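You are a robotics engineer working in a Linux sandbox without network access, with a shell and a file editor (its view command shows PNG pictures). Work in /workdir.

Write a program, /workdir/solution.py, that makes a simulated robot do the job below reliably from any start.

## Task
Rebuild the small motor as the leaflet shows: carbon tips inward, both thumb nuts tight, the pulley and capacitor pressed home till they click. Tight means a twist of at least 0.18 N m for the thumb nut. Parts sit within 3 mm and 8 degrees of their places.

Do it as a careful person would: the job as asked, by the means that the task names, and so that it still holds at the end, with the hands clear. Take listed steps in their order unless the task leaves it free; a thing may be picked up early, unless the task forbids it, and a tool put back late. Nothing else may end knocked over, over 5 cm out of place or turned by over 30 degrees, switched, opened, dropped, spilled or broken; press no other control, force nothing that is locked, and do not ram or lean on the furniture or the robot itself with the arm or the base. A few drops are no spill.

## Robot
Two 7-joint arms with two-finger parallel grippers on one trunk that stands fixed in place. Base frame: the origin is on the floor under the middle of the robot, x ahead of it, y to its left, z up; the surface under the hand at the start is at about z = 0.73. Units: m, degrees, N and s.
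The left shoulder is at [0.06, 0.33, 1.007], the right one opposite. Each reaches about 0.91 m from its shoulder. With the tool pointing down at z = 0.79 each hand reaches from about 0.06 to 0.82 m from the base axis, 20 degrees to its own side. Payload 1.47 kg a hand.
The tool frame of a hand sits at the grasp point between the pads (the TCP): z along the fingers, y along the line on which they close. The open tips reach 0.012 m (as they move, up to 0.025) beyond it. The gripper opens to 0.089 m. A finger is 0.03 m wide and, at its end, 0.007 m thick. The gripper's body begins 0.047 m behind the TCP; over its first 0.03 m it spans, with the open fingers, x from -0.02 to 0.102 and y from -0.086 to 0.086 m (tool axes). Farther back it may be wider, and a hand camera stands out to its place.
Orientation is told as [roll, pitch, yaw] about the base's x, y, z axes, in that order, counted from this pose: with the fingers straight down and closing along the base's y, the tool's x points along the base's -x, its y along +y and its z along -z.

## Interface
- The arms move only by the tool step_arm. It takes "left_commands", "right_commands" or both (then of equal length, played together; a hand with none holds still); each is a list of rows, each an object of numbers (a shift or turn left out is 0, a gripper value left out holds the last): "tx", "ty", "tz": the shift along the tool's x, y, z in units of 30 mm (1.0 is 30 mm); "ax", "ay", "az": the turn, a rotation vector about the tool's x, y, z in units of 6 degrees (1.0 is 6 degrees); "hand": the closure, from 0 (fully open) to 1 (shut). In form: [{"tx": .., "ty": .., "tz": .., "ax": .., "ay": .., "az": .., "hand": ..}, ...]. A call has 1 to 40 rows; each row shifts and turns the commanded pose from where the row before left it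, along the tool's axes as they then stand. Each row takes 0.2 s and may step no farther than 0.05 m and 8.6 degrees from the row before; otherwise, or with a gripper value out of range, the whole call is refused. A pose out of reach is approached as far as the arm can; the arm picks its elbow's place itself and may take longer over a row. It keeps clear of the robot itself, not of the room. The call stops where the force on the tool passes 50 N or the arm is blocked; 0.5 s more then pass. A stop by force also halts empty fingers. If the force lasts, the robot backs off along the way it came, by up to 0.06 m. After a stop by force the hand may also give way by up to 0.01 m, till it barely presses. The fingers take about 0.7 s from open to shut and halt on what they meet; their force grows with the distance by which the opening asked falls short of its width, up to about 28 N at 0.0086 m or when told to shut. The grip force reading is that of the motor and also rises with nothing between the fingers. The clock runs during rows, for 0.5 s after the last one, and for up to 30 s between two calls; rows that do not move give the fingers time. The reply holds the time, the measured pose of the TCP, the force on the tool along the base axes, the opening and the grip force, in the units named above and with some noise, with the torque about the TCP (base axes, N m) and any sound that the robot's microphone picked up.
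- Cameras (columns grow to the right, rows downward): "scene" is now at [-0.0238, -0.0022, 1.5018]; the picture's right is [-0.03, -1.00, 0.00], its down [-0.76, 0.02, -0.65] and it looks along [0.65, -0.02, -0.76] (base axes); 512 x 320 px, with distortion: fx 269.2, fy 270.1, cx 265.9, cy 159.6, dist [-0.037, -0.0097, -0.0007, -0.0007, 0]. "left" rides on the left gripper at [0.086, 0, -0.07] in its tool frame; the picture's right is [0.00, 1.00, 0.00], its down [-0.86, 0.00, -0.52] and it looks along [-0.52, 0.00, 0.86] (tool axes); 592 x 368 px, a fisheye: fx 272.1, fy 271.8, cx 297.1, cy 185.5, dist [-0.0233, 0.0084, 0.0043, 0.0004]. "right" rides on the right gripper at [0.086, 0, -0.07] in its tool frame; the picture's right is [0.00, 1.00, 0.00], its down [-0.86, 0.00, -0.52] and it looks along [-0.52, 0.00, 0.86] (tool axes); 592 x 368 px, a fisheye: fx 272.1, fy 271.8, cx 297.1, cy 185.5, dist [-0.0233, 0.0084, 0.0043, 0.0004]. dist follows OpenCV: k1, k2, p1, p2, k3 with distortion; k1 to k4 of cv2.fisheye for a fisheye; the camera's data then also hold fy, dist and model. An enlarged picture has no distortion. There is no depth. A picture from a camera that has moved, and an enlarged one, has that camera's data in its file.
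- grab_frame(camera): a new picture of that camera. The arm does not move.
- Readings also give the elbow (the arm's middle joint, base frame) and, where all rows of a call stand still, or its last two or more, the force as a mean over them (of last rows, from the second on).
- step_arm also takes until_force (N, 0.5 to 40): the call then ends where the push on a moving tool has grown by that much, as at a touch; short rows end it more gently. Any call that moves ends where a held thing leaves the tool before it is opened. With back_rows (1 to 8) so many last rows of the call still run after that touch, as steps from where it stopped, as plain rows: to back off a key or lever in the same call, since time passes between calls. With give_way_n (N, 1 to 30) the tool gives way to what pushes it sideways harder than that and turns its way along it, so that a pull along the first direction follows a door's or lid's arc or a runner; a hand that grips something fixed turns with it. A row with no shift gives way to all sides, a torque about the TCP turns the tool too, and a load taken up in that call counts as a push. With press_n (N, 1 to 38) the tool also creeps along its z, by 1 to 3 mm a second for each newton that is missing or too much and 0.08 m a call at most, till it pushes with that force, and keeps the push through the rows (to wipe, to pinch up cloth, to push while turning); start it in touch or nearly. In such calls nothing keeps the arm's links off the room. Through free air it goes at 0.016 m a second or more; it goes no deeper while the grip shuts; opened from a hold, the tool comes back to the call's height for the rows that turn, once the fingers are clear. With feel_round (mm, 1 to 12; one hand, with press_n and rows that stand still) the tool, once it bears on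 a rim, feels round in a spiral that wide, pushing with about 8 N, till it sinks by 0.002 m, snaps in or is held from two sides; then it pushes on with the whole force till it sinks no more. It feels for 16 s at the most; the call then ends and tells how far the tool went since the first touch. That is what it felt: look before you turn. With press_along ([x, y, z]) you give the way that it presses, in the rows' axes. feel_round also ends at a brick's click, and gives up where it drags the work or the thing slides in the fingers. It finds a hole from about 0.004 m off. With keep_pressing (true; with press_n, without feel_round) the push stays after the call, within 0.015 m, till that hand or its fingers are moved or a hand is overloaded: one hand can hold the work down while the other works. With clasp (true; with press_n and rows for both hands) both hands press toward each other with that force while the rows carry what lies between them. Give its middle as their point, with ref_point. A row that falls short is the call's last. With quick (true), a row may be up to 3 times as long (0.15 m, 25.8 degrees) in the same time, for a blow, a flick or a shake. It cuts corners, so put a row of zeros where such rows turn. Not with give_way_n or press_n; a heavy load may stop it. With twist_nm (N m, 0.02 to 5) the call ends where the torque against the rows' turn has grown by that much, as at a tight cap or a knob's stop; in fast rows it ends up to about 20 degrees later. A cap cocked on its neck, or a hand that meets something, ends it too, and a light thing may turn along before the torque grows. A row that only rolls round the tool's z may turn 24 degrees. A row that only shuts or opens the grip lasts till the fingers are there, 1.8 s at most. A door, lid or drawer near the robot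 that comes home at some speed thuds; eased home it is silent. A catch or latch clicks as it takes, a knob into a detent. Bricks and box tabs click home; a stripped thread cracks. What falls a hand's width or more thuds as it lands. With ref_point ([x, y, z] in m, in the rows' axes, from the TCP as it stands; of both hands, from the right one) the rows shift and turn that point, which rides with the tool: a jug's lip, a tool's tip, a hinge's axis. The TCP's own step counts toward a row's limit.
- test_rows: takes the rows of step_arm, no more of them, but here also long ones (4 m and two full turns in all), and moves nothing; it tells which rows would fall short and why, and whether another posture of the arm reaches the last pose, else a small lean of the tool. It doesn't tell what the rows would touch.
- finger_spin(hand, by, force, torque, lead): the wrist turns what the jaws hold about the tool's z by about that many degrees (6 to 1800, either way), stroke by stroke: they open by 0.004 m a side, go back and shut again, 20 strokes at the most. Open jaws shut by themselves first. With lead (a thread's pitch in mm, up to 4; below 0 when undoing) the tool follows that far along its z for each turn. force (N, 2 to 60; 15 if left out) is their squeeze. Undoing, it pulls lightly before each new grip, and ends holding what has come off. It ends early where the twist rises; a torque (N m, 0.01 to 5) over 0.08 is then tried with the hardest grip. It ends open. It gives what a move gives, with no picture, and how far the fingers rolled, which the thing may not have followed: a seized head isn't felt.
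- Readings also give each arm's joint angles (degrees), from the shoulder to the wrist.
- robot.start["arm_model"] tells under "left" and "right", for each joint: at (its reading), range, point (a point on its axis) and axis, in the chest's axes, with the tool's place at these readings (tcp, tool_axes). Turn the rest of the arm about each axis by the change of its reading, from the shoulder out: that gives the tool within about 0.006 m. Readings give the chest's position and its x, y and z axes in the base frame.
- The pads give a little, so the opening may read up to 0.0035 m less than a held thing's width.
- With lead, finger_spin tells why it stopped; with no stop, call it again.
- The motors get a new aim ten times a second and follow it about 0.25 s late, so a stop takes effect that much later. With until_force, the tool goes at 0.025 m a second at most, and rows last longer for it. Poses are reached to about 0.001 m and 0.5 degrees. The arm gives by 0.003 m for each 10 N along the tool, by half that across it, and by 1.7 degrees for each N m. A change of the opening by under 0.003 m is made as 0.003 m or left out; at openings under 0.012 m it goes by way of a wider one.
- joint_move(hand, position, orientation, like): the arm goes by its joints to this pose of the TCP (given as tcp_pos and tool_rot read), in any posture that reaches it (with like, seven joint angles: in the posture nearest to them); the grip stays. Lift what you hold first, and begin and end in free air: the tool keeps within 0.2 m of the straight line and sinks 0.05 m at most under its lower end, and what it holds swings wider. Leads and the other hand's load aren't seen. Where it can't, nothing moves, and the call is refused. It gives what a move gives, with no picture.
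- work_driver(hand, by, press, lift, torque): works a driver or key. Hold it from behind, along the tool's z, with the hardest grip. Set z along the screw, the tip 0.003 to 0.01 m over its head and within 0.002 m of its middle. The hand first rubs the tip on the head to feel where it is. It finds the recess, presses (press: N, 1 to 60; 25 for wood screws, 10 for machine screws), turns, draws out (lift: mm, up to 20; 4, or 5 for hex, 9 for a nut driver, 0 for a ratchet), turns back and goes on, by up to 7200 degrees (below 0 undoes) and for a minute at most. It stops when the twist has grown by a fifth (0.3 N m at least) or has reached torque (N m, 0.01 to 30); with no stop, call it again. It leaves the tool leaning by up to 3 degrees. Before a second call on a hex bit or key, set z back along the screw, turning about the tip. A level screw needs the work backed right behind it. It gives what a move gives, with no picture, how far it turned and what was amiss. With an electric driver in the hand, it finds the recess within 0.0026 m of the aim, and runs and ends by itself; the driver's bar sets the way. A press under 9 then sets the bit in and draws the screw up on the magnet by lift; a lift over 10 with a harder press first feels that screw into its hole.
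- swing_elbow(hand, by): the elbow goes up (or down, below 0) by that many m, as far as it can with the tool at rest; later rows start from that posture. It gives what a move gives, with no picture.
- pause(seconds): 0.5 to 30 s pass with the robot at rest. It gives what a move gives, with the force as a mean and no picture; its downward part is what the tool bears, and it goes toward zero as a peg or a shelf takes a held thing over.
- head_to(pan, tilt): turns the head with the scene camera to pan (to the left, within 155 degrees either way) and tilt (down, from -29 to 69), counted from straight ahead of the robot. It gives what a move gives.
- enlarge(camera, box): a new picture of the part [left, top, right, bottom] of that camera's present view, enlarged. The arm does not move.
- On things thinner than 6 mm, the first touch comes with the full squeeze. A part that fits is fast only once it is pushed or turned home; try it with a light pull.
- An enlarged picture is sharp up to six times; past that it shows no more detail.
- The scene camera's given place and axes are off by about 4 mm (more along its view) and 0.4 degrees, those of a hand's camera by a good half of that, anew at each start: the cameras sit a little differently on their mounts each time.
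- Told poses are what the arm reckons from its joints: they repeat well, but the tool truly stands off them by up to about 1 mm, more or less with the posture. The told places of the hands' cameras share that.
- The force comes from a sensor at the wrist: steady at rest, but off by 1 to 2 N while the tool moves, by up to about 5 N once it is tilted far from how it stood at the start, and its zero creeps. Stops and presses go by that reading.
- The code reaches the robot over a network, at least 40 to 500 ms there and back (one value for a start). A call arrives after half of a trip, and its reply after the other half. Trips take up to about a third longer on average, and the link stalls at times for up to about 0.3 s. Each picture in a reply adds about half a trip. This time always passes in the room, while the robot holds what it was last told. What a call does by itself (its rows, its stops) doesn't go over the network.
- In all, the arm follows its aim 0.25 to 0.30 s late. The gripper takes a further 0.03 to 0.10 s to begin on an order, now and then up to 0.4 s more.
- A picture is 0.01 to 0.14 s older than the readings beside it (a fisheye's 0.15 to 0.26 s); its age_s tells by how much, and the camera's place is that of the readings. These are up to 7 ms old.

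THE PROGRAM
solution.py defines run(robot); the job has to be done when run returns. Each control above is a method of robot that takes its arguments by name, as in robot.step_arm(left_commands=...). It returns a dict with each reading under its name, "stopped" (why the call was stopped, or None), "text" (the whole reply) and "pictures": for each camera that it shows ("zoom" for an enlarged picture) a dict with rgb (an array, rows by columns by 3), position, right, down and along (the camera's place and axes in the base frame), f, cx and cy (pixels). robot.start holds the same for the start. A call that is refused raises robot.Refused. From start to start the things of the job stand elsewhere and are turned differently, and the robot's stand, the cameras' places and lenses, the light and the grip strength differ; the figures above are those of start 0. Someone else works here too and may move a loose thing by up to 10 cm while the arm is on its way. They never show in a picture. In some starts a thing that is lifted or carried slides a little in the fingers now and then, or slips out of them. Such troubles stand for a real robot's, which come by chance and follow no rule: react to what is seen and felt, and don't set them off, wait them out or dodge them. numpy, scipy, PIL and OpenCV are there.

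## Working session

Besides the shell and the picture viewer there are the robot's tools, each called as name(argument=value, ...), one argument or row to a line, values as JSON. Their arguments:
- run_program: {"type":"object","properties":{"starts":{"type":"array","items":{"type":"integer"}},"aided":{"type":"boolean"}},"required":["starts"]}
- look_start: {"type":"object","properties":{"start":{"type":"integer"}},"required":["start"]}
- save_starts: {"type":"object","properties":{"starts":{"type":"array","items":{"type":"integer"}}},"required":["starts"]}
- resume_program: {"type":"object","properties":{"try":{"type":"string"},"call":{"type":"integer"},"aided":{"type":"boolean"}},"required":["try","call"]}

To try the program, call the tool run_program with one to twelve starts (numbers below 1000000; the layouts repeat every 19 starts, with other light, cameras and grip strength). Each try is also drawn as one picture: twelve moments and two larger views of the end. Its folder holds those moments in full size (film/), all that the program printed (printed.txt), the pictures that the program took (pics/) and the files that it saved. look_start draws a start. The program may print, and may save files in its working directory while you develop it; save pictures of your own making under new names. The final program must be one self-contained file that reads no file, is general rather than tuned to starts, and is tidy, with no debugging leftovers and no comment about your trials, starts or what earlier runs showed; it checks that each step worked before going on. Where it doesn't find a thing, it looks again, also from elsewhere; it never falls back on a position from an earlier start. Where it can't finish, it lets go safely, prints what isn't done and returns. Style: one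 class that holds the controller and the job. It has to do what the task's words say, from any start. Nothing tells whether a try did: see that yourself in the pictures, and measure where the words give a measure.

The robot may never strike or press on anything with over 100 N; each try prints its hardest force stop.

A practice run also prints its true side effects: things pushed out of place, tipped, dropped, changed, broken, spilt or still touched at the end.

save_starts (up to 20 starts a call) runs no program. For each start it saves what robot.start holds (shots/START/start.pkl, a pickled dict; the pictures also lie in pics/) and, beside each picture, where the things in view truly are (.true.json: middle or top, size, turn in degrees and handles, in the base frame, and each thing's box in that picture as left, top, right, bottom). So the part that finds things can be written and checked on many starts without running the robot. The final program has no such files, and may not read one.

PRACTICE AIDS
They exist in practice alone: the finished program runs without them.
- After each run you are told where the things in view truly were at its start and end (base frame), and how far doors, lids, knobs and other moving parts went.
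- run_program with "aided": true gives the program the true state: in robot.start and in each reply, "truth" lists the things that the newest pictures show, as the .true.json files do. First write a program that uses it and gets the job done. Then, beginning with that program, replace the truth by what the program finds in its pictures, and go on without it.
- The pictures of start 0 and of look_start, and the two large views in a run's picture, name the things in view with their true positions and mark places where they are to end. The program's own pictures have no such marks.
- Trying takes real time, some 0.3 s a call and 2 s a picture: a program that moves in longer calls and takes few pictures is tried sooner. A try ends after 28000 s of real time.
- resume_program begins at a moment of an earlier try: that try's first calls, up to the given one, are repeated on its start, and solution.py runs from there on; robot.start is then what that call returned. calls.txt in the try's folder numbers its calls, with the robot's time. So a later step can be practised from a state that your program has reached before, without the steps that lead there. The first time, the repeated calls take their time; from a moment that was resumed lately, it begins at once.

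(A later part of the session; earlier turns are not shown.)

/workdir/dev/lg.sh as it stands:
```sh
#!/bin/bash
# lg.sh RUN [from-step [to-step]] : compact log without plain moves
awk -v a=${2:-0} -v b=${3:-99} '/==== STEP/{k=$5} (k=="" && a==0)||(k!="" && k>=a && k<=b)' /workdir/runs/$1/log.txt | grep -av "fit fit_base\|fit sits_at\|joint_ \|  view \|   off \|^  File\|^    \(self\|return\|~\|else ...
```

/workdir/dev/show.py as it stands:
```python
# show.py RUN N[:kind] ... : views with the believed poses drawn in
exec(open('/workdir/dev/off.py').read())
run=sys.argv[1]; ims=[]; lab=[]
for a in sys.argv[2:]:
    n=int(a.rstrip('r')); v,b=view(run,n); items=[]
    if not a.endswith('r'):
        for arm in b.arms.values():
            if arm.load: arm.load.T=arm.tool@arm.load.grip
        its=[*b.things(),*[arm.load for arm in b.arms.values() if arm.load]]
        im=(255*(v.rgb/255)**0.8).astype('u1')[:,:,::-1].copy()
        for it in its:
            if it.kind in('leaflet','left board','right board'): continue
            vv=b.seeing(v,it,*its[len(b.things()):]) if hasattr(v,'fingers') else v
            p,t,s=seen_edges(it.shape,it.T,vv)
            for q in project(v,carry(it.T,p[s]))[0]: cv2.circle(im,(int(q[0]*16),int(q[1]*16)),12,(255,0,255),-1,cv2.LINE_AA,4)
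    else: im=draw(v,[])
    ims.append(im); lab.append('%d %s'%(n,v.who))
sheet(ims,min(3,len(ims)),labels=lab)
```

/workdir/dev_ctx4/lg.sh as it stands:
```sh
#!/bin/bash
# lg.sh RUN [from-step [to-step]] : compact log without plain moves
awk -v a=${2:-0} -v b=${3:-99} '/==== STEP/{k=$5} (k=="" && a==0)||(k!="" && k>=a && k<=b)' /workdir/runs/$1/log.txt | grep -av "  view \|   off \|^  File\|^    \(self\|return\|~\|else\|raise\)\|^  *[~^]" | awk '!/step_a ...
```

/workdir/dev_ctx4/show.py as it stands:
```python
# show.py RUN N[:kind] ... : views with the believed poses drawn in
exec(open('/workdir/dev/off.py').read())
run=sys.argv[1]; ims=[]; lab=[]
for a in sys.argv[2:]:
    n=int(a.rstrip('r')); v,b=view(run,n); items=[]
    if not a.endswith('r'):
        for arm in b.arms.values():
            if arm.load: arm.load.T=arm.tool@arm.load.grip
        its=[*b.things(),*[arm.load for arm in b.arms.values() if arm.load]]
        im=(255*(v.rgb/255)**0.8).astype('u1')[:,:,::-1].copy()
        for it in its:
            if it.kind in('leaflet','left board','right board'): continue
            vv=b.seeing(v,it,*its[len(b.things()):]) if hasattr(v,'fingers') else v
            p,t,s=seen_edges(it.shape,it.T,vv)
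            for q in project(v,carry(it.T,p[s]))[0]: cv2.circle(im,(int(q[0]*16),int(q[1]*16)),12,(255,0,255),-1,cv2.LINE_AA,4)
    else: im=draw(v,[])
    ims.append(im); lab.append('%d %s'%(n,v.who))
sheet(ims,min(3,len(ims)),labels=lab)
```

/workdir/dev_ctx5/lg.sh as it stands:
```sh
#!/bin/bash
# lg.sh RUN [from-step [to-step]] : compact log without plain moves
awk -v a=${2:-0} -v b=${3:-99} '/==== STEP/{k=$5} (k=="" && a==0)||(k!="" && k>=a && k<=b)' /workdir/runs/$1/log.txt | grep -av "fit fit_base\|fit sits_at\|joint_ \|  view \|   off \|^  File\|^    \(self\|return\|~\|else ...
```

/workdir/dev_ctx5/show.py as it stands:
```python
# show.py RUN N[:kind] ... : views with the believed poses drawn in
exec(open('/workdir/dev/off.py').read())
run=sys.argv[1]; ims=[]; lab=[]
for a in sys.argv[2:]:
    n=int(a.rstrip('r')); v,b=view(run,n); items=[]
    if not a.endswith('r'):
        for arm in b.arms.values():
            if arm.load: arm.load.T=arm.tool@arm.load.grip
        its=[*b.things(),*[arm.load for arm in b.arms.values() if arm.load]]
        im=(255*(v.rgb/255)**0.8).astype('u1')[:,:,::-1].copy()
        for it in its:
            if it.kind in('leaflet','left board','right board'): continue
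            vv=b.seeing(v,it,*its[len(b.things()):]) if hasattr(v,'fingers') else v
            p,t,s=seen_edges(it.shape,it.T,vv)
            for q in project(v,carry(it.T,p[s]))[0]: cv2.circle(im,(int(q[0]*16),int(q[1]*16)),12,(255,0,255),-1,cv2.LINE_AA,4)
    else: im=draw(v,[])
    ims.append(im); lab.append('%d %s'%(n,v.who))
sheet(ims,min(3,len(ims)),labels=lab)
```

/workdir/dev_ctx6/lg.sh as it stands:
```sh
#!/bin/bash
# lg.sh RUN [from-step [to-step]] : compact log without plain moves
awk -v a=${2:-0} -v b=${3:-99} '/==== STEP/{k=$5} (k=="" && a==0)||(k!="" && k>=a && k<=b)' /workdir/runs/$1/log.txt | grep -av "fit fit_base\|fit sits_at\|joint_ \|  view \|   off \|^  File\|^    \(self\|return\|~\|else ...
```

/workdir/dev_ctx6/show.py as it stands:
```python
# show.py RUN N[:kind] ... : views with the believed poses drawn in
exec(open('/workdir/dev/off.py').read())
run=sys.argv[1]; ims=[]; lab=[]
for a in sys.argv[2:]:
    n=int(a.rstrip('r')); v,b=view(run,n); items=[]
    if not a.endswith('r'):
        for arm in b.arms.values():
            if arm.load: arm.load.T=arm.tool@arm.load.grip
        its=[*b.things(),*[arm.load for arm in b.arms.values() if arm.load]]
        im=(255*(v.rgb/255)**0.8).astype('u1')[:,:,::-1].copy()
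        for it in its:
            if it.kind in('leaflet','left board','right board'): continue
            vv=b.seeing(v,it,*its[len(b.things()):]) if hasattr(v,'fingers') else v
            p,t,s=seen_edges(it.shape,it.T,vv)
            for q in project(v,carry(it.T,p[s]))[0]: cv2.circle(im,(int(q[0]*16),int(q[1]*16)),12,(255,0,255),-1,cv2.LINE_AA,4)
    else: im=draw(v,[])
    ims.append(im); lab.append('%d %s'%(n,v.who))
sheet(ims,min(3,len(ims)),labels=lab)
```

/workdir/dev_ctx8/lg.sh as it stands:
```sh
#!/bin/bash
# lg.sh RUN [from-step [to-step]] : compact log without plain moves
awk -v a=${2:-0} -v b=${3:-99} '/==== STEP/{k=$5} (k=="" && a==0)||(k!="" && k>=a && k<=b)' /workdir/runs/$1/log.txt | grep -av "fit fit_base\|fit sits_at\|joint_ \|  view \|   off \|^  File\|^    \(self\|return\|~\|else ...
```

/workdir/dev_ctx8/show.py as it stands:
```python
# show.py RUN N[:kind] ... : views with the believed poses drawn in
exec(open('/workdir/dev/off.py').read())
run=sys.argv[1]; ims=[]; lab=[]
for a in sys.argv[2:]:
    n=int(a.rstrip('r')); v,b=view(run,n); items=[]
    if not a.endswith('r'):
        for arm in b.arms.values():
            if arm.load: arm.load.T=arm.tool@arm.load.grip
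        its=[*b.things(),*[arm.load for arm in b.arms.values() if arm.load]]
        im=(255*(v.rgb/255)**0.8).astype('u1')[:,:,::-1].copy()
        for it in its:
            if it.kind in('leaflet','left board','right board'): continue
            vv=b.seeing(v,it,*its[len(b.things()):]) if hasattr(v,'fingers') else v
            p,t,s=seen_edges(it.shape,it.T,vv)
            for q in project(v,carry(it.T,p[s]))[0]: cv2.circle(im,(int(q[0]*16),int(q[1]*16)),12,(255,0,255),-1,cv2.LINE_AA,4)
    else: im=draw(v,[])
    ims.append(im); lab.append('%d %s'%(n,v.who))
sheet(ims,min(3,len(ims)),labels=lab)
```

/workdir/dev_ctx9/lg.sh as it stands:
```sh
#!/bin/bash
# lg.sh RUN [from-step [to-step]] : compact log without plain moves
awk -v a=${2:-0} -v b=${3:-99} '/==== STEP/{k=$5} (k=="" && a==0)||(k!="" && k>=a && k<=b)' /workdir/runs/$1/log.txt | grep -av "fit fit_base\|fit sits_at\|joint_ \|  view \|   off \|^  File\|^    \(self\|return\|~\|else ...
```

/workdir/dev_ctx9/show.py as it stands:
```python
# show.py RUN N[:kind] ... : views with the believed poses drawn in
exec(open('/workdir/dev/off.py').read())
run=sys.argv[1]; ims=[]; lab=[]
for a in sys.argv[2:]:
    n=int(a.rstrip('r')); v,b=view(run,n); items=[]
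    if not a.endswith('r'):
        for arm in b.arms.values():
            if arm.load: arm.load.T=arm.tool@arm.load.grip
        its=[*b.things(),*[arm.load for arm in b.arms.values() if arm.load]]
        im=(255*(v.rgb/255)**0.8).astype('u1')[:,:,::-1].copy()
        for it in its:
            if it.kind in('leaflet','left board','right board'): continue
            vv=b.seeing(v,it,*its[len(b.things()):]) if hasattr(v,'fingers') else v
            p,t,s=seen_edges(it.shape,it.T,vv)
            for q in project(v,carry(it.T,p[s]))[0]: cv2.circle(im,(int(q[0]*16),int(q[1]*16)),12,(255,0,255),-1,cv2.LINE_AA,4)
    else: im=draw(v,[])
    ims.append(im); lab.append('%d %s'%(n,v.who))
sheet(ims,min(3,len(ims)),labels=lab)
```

run_program(
  starts=[90,1003,1009,1021],
  aided=true,
)

```text
start 90: the program ran to its end; ended at 1441 s after 407 calls; force stops 0; side effects: mo brush plate on the floor; mo brush on the floor; mo brush on the floor; picture: runs/032_start90/film.png
truly, at the start (base frame, m): ball bearing middle [0.698, 0.216, 0.743], turned 180.0 degrees; ball bearing middle [0.607, -0.176, 0.743], turned -29.0 degrees; brush plate middle [0.587, 0.307, 0.751], turned -90.0 degrees; brush holder middle [0.652, 0.399, 0.738], turned 91.0 degrees; brush holder middle [0.521, 0.21, 0.747], turned 75.0 degrees; spacer sleeve middle [0.504, 0.17, 0.754], turned 146.0 degrees; spacer sleeve middle [0.67, 0.119, 0.754], turned 54.0 degrees; spacer sleeve middle [0.511, -0.2, 0.754], turned -157.0 degrees; spacer sleeve middle [0.562, -0.408, 0.745], turned -163.0 degrees; small stator middle [0.753, 0.428, 0.753], turned -95.0 degrees; wound rotor middle [0.813, -0.271, 0.8], turned 177.0 degrees; cooling fan middle [0.728, -0.332, 0.748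], turned -90.0 degrees; bearing bracket middle [0.648, -0.298, 0.753], turned -90.0 degrees; washer middle [0.591, -0.233, 0.748], turned -90.0 degrees; washer middle [0.591, -0.283, 0.748], turned -90.0 degrees; thumb nut middle [0.523, -0.161, 0.747], turned 11.0 degrees
truly, at the end (base frame, m): ball bearing middle [0.698, 0.216, 0.743], turned 180.0 degrees; ball bearing middle [0.655, 0.0, 0.748], turned -67.0 degrees; brush plate middle [0.264, 0.577, 0.004], turned 11.0 degrees; brush holder middle [0.499, 0.842, 0.008], turned 170.0 degrees; brush holder middle [0.431, 0.539, 0.008], turned -48.0 degrees; spacer sleeve middle [0.504, 0.17, 0.754], turned 146.0 degrees; spacer sleeve middle [0.67, 0.119, 0.754], turned 54.0 degrees; spacer sleeve middle [0.511, -0.2, 0.754], turned -157.0 degrees; spacer sleeve middle [0.562, -0.408, 0.745], turned -163.0 degrees; small stator middle [0.753, 0.428, 0.753], turned -95.0 degrees; wound rotor middle [0.813, -0.271, 0.8], turned 177.0 degrees; cooling fan middle [0.728, -0.332, 0.748], turned -90.0 degrees; bearing bracket middle [0.648, -0.298, 0.753], turned -90.0 degrees; washer middle [0.591, -0.233, 0.748], turned -90.0 degrees; washer middle [0.591, -0.283, 0.748], turned -90.0 degrees; thumb nut middle [0.523, -0.161, 0.747], turned 11.0 degrees
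[98] joint_move was refused: it found no way there; nothing moved
[99] joint_move was refused: it found no way there; nothing moved
[139] the base is not where it was
[159] the holder is not where it was
[187] the holder is not where it was
[218] the holder is not where it was
[248] the right hand was stopped: stopped in row 10 (left hand): the held thing left the tool; the commanded pose is now the measured one
[264] the holder is not where it was
[298] no holder is to be seen
[333] no holder is to be seen
[368] no holder is to be seen
[377] the holder is not where it was
[406] no holder is to be seen
Not done, because no holder is to be seen. Still to fit: holder, sleeve, sleeve, stator, rotor, sleeve, sleeve, fan, bracket, washer, washer, bearing, nut, nut, capacitor, pulley.
built 3 t 1440.6 calls 407 cpu 554

start 1003: the program ran to its end; ended at 1476 s after 493 calls; force stops 0; side effects: none; picture: runs/032_start1003/film.png
truly, at the start (base frame, m): ball bearing middle [0.418, 0.158, 0.743], turned -161.0 degrees; ball bearing middle [0.45, -0.246, 0.743], turned 95.0 degrees; brush plate middle [0.49, 0.27, 0.751], turned -90.0 degrees; brush holder middle [0.483, 0.053, 0.738], turned -76.0 degrees; brush holder middle [0.436, 0.05, 0.738], turned 3.0 degrees; spacer sleeve middle [0.557, 0.053, 0.745], turned 51.0 degrees; spacer sleeve middle [0.39, 0.223, 0.745], turned 174.0 degrees; spacer sleeve middle [0.443, -0.204, 0.754], turned 123.0 degrees; spacer sleeve middle [0.599, -0.268, 0.754], turned 117.0 degrees; small stator middle [0.763, 0.271, 0.753], turned 151.0 degrees; wound rotor middle [0.671, -0.26, 0.809], turned -66.0 degrees; cooling fan middle [0.629, -0.379, 0.748], turned -94.0 degrees; bearing bracket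 middle [0.552, -0.338, 0.753], turned -94.0 degrees; washer middle [0.5, -0.269, 0.748], turned -94.0 degrees; washer middle [0.497, -0.319, 0.748], turned -94.0 degrees; thumb nut middle [0.414, -0.376, 0.747], turned -150.0 degrees
truly, at the end (base frame, m): ball bearing middle [0.555, -0.05, 0.861], turned -165.0 degrees; ball bearing middle [0.555, -0.05, 0.748], turned -172.0 degrees; brush plate middle [0.555, -0.05, 0.764], turned -90.0 degrees; brush holder middle [0.528, -0.05, 0.773], turned 89.0 degrees; brush holder middle [0.582, -0.047, 0.774], turned -90.0 degrees; spacer sleeve middle [0.554, -0.09, 0.78], turned 114.0 degrees; spacer sleeve middle [0.555, -0.09, 0.834], turned -145.0 degrees; spacer sleeve middle [0.555, -0.011, 0.78], turned 171.0 degrees; spacer sleeve middle [0.555, -0.01, 0.834], turned 148.0 degrees; small stator middle [0.555, -0.051, 0.807], turned 90.0 degrees; wound rotor middle [0.555, -0.051, 0.815], turned -33.0 degrees; cooling fan middle [0.555, -0.051, 0.839], turned -29.0 degrees; bearing bracket middle [0.555, -0.05, 0.855], turned -90.0 degrees; washer middle [0.555, -0.09, 0.858], turned 75.0 degrees; washer middle [0.555, -0.01, 0.858], turned -68.0 degrees; thumb nut middle [0.555, -0.09, 0.867], turned -135.0 degrees
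[373] test: nut left on its thread
[382] the nut is not where it was
[437] the left hand was stopped: stopped in row 16 (left hand): the held thing left the tool; the commanded pose is now the measured one
built 19 t 1476.0 calls 493 cpu 235

start 1009: the program ran to its end; ended at 1436 s after 481 calls; force stops 0; side effects: none; picture: runs/032_start1009/film.png
truly, at the start (base frame, m): ball bearing middle [0.514, 0.328, 0.743], turned -154.0 degrees; ball bearing middle [0.557, -0.02, 0.743], turned 66.0 degrees; brush plate middle [0.484, 0.442, 0.751], turned -83.0 degrees; brush holder middle [0.393, 0.445, 0.746], turned 97.0 degrees; brush holder middle [0.467, 0.355, 0.747], turned -176.0 degrees; spacer sleeve middle [0.522, 0.28, 0.754], turned 165.0 degrees; spacer sleeve middle [0.419, 0.368, 0.754], turned 67.0 degrees; spacer sleeve middle [0.427, -0.04, 0.754], turned -55.0 degrees; spacer sleeve middle [0.493, -0.256, 0.754], turned 62.0 degrees; small stator middle [0.619, 0.542, 0.758], turned 33.0 degrees; wound rotor middle [0.668, -0.28, 0.8], turned 14.0 degrees; cooling fan middle [0.632, -0.199, 0.748], turned -89.0 degrees; bearing bracket middle [0.551, -0.166, 0.753], turned -89.0 degrees; washer middle [0.493, -0.102, 0.748], turned -89.0 degrees; washer middle [0.494, -0.152, 0.748], turned -89.0 degrees; thumb nut middle [0.447, -0.102, 0.747], turned -89.0 degrees
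truly, at the end (base frame, m): ball bearing middle [0.555, 0.15, 0.861], turned -168.0 degrees; ball bearing middle [0.555, 0.15, 0.748], turned 70.0 degrees; brush plate middle [0.555, 0.15, 0.764], turned -90.0 degrees; brush holder middle [0.528, 0.15, 0.773], turned 90.0 degrees; brush holder middle [0.583, 0.15, 0.773], turned -90.0 degrees; spacer sleeve middle [0.555, 0.19, 0.834], turned 97.0 degrees; spacer sleeve middle [0.555, 0.11, 0.834], turned 30.0 degrees; spacer sleeve middle [0.555, 0.11, 0.78], turned -8.0 degrees; spacer sleeve middle [0.555, 0.19, 0.78], turned 108.0 degrees; small stator middle [0.555, 0.15, 0.807], turned -90.0 degrees; wound rotor middle [0.555, 0.15, 0.815], turned 54.0 degrees; cooling fan middle [0.555, 0.15, 0.839], turned 15.0 degrees; bearing bracket middle [0.555, 0.15, 0.855], turned -90.0 degrees; washer middle [0.555, 0.11, 0.858], turned -100.0 degrees; washer middle [0.555, 0.19, 0.858], turned -114.0 degrees; thumb nut middle [0.555, 0.19, 0.867], turned -126.0 degrees
[120] the holder does not lie as it did
[386] test: nut left on its thread
[396] the nut is not where it was
built 19 t 1436.1 calls 481 cpu 280

start 1021: the program ran to its end; ended at 1493 s after 497 calls; force stops 0; side effects: none; picture: runs/032_start1021/film.png
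truly, at the start (base frame, m): ball bearing middle [0.698, 0.216, 0.743], turned 180.0 degrees; ball bearing middle [0.607, -0.176, 0.743], turned -29.0 degrees; brush plate middle [0.587, 0.307, 0.751], turned -90.0 degrees; brush holder middle [0.652, 0.399, 0.738], turned 91.0 degrees; brush holder middle [0.521, 0.21, 0.747], turned 75.0 degrees; spacer sleeve middle [0.504, 0.17, 0.754], turned 146.0 degrees; spacer sleeve middle [0.67, 0.119, 0.754], turned 54.0 degrees; spacer sleeve middle [0.511, -0.2, 0.754], turned -157.0 degrees; spacer sleeve middle [0.562, -0.408, 0.745], turned -163.0 degrees; small stator middle [0.753, 0.428, 0.753], turned -95.0 degrees; wound rotor middle [0.813, -0.271, 0.8], turned 177.0 degrees; cooling fan middle [0.728, -0.332, 0.748], turned -90.0 degrees; bearing bracket middle [0.648, -0.298, 0.753], turned -90.0 degrees; washer middle [0.591, -0.233, 0.748], turned -90.0 degrees; washer middle [0.591, -0.283, 0.748], turned -90.0 degrees; thumb nut middle [0.523, -0.161, 0.747], turned 11.0 degrees
truly, at the end (base frame, m): ball bearing middle [0.655, 0.0, 0.861], turned 179.0 degrees; ball bearing middle [0.655, 0.0, 0.748], turned -44.0 degrees; brush plate middle [0.655, 0.0, 0.764], turned -90.0 degrees; brush holder middle [0.628, 0.0, 0.773], turned 90.0 degrees; brush holder middle [0.682, 0.0, 0.773], turned -90.0 degrees; spacer sleeve middle [0.656, 0.04, 0.78], turned 117.0 degrees; spacer sleeve middle [0.655, -0.04, 0.78], turned 62.0 degrees; spacer sleeve middle [0.655, 0.04, 0.834], turned -98.0 degrees; spacer sleeve middle [0.655, -0.04, 0.834], turned 151.0 degrees; small stator middle [0.655, 0.0, 0.807], turned 90.0 degrees; wound rotor middle [0.655, 0.001, 0.815], turned -166.0 degrees; cooling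 fan middle [0.655, 0.001, 0.839], turned -15.0 degrees; bearing bracket middle [0.655, 0.0, 0.855], turned -91.0 degrees; washer middle [0.655, 0.04, 0.858], turned 22.0 degrees; washer middle [0.655, -0.04, 0.858], turned 23.0 degrees; thumb nut middle [0.655, 0.04, 0.867], turned -11.0 degrees
[97] joint_move was refused: it found no way there; nothing moved
[98] joint_move was refused: it found no way there; nothing moved
[385] test: nut left on its thread
[391] the nut is not where it was
built 19 t 1492.6 calls 497 cpu 239
```

```bash
cd /workdir; W=190 dev/lg.sh 032_start90 1 3 | grep -av "held sup\|follow" | cut -c1-230 | head -64
```

```text
[56 184] ==== STEP 1 plate call 56 
[60 199] note plate sc1.12 [585.8 309.4 751.5] z[-0. -0. 1.] ERR[-1.2 2.4 0.5] tilt 0.0/0
[62 208] note plate sc1.03 [586.3 308.4 751.5] z[-0. -0. 1.] ERR[-0.7 1.4 0.5] tilt 0.0/0
[62 208] plan plate 1.2 left w 22 [0. 41. 26.] yaw-180 lean15 roll-0 c0.1 l0.0 | yaw-180 lean15 roll0 c0.3 l0.0 
[65 215] step_a l 9 {'until_force': 6} [544.9 308.6 773.1] F [-0.1 -0.2 -0.4]  w30.7 
[69 220] sight plate [-0. -0.2 -0.1] [-0.3 0.2 0.7] ERR[-0.6 0.9 -0.4] tilt 0.2/0
[73 234] step_a l 32 {'until_force': 6} [613.2 -0.6 786.1] F [-1.2 0.9 3. ]  w22.1 
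[73 234] SHORT 0.2 gate 108.6 end -2.0 dF [-0.9 0.8 3.5]
[76 238] SITS True 1 ERR[-0.4 1.8 0.3] tilt 0.0/0
[76 238] ==== STEP 2 holder call 76 
[78 245] note holder sc1.11 [520.2 211.5 747.5] z[-0. 0. 1.] ERR[-0.8 1.5 0.5] tilt 0.0/0
[78 245] spots [517. 3. 730.] [557. 478. 730.] [732. -492. 730.]
[80 263] note holder sc1.18 [520.3 210.6 747.5] z[-0. 0. 1.] ERR[-0.7 0.6 0.5] tilt 0.0/0
[80 263] plan holder 10.1 left w 12 [0. -6. 31.] yaw-195 lean15 roll0 c0.1 l0.0 | yaw90 lean15 roll0 c10.1 l0.0 STAGE
[82 268] step_a l 9 {'until_force': 6} [511.3 212.7 770.5] F [-0.4 0.1 -0.2]  w20.8 
[85 279] step_a l 16 {'until_force': 4} [517.7 13. 761.6] F [-0.6 0.2 0.4]  w11.9 stopped in row 16 (left hand): FORCE
[91 298] note holder sc1.17 [517.5 2.6 738.3] z[-0. 0. 1.] ERR[0.5 -0.4 0.3] tilt 0.0/0
[93 307] note holder sc0.97 [517.1 3.1 738.3] z[0. 0. 1.] ERR[0.1 0.1 0.3] tilt 0.0/0
[93 307] plan holder 4.9 right w 12 [0. 22. 32.] yaw-90 lean60 roll-0 c1.4 l0.0 | yaw-180 lean60 roll-0 c1.8 l0.0 
[95 312] step_a r 9 {'until_force': 6} [517.2 -16. 761.4] F [0.1 0.1 0.1]  w20.8 
[98 326] step_a r 15 [585.1 -126.2 989. ] F [0.4 -0.2 -1.1]  w11.9 [18 60 31 23 149 -93 -169] right hand out of reach, approached as far as the arm can: row 13 (row 13: joint 6 at its end (1
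[98 326] !!!! SETBACK joint_move was refused: it found no way there; nothing moved
[99 326] !!!! SETBACK joint_move was refused: it found no way there; nothing moved
[103 331] sight holder [0.3 0.7 0.6] [-0.2 -1.1 0.2] ERR[-0.4 0.1 0.1] tilt 1.1/1
[105 339] step_a r 21 {'until_force': 8} [662.2 0.4 805.8] F [0. 0.2 -0.4]  w11.9 
[109 346] step_a r 8 {'until_force': 6} [661.7 1.2 796.5] F [-0.7 -0.5 3.5]  w11.9 
[109 346] SHORT 0.5 gate 4.0 end -2.0 dF [-0.8 -0.6 4.1]
[114 356] step_a r 8 [609.9 -169.7 982. ] F [0.4 0.1 0.2]  w15.8 [9 60 45 28 138 -90 -167] right hand out of reach, approached as far as the arm can: row 6 (row 6: joint 6 at its end (1 is a
[118 365] SITS True 2 ERR[-0.9 -0.3 0.4] tilt 0.1/0
[118 365] ==== STEP 3 holder call 118 
[122 376] note holder sc1.14 [650.3 400.6 738.3] z[0. -0. 1.] ERR[-1.7 1.6 0.3] tilt 0.0/0
[124 382] note holder sc1.07 [650.9 400.1 738.3] z[-0. 0. 1.] ERR[-1.1 1.1 0.3] tilt 0.0/0
[124 382] plan holder 0.7 left w 12 [0. -7. 34.] yaw-179 lean15 roll0 c0.6 l0.0 | yaw-180 lean15 roll0 c0.1 l0.0 
[126 388] step_a l 9 {'until_force': 6} [640.5 399.6 764.1] F [-0.7 0.2 -0.5]  w21.1 
[130 394] sight holder [0. -1.1 -0.2] [-0.4 0.5 0.4] ERR[0.2 1.7 -0.2] tilt 0.8/1
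[132 402] step_a l 21 {'until_force': 8} [617.4 0.5 809.4] F [-0.7 0.1 -0.6]  w11.9 
[135 408] step_a l 9 {'until_force': 6} [617.8 0.1 799.1] F [-1.6 0.3 2.4]  w11.9 
[135 408] SHORT 0.1 gate 4.0 end -2.0 dF [-0.8 0.2 3.1]
[139 412] !!!! SETBACK the base is not where it was
[139 412] ==== STEP 3 holder call 139 recover
[147 422] PARTS 9s
[149 441] SITS False 1 ERR[-88.5 -191.2 -139.6] tilt 0.1/12
[149 441] locate sc0.38 sup0.35
[149 441] PARTS 0s
[149 441] PARTS 1s
[152 454] SITS False 1 ERR[293.2 -583.3 -210.4] tilt 0.1/20
[152 454] locate sc0.57 sup0.61
[152 454] PARTS 0s
[152 454] PARTS 0s
[154 461] PARTS 2s
[157 473] PARTS 8s holder 0.73 [752 16 738] up-1.0;
[157 473] ==== STEP 3 holder call 157 
[159 487] locate sc0.27 sup0.23
[159 487] !!!! SETBACK the holder is not where it was
[159 487] ==== STEP 3 holder call 159 recover
[167 497] PARTS 10s
[169 518] SITS False 1 ERR[124.5 173.7 -137.5] tilt 0.1/6
[169 518] locate sc0.59 sup0.55
[169 518] PARTS 0s
[169 518] PARTS 0s
[172 534] SITS False 1 ERR[294. -584.2 -207.2] tilt 0.1/28
[172 534] locate sc0.45 sup0.43
[172 534] PARTS 0s
[172 534] PARTS 0s
```

```bash
cd /workdir; awk '/^\[13[5-9] |^\[14[0-9] /' runs/032_start90/log.txt | cut -c1-260 | head -40; sed -n 136,142p runs/032_start90/calls.txt | cut -c1-300; python dev/show.py 032_start90 130 138 139r 149r
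```

```text
[135 408]   step_a l 9 {'until_force': 6} [617.8   0.1 799.1] F [-1.6  0.3  2.4] M [ 0.04 -0.11  0.01] w11.9 
[135 408]      off [0.2 0.4 2.1] [-0.  -0.3  0.1]
[135 408]     SHORT 0.1 gate 4.0 end -2.0 dF [-0.8  0.2  3.1]
[136 410]   step_a l 1  [617.8   0.2 796.6] F [-0.6  0.  -0.7] M [ 0.   -0.14  0.01] w18.8 
[137 412]   step_a l 8  [617.6   0.2 930.1] F [-0.8  0.1 -1.3] M [-0.02 -0.11 -0.01] w18.8 
[138 412]   view left [220.  53. 379. 212.] register
[138 412]     fit fit_base base sup0.22 sc0.30 [654.7   1.3 743.8] z[0. 0. 1.] yaw-90.2 d [-0.   0.3  0.1] [-0. -0.  0.]
[138 412]     fit fit_base base sup0.16 sc0.28 [656.8   1.3 743.9] z[0. 0. 1.] yaw-90.2 d [0.1 0.3 0.2] [-0. -0.  0.]
[138 412]     fit fit_base base sup0.22 sc0.30 [654.7   1.3 743.8] z[0. 0. 1.] yaw-90.2 d [2.  0.3 0.1] [-0. -0.  0.]
[138 412]     fit fit_base base sup0.22 sc0.30 [654.7   1.4 743.8] z[0. 0. 1.] yaw-90.2 d [ 0.  -1.6  0.1] [-0. -0.  0.]
[138 412]     fit fit_base base sup0.22 sc0.30 [654.7   1.3 743.8] z[0. 0. 1.] yaw-90.2 d [0.  2.3 0.1] [-0. -0.  0.]
[139 412]   view left [116.   0. 484. 368.] register
[139 412]     fit fit_base base sup0.07 sc0.08 [545.6  61.6 744. ] z[0. 0. 1.] yaw-78.1 d [ 0.2  0.4 -0.1] [-0.  -0.   0.1]
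[139 412]     fit fit_base base sup0.09 sc0.18 [675.9   1.1 744. ] z[-0. -0.  1.] yaw-57.4 d [-0.7  0.1 -0.1] [ 0.  -0.  -0.2]
[139 412]     fit fit_base base sup0.09 sc0.13 [628.1  16.6 744. ] z[-0.  0.  1.] yaw-125.9 d [-0.8  0.1 -0.1] [-0.1 -0.   0.3]
[139 412] !!!! SETBACK the base is not where it was
[139 412] ==== STEP 3 holder call 139 recover
[140 420]   step_a l 19  [ 329.1  580.4 1007.7] F [-0.8  0.3 -1.3] M [-0.05 -0.11  0.01] w18.8 
[140 420]      off [-0.9  0.4 -2.3] [-0.4 -0.2  0.1]
[141 422]   joint_ l 0 {'position': [0.33, 0.58, 1.01], 'orientation': [0.0, 0.0, -137.1805935502634], 'like': [-42.81940644973656, -20.9180398549856, 0.0, 129.89004933194997, 0.0, 71.02799052303564, 0.0]} [ 330.   580.1 1009.8] F [-0.9  0.2 -1.4] M [-0.04 -0.
[142 422]   view scene [ 67.  77. 243. 187.] recover
[143 422]   view scene [ 67.  84. 243. 194.] recover
[144 422]   view scene [181.  77. 357. 187.] recover
[145 422]   view scene [181.  84. 357. 194.] recover
[146 422]   view scene [295.  77. 471. 187.] recover
[147 422]   view scene [295.  84. 471. 194.] recover
[147 422] PARTS 9s
[148 441]   step_a l 18  [700.9 201.4 931.7] F [-0.8 -0.1 -0.7] M [ 0.03 -0.08  0.03] w18.8 
[149 441]   view left [398.  91. 554. 247.] register
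[149 441]     fit fit_base base sup0.74 sc1.07 [654.4   1.7 744. ] z[-0.001 -0.001  1.   ] yaw-90.2 d [-0.3  0.8  0.2] [ 0.  -0.1  0. ]
[149 441]     fit sits_at holder sup0.19 sc0.17 [624.1   1.8 765.2] z[-0.017  0.002  1.   ] yaw-90.4 d [-0.   0.   0.3] [-0.1 -1.  -0.2]
[149 441]     fit sits_at holder sup0.18 sc0.16 [624.2   1.8 766.2] z[0.012 0.001 1.   ] yaw-90.3 d [ 0.1  0.  -1.7] [-0.1  0.8 -0.1]
[149 441]     fit sits_at holder sup0.02 sc0.02 [624.1   1.8 773. ] z[-0.007 -0.008  1.   ] yaw-90.3 d [-0.  -0.1  2.1] [ 0.4 -0.4 -0.1]
[149 441]     SITS False 1 ERR[ -88.5 -191.2 -139.6] tilt 0.1/12
[149 441]     locate sc0.38 sup0.35
[149 441] PARTS 0s
[149 441] PARTS 1s
136 412.7 s enlarge
137 414.3 s enlarge
138 420.4 s step_arm
139 422.0 s joint_move
140 422.4 s enlarge
141 423.3 s enlarge
142 424.2 s enlarge
```

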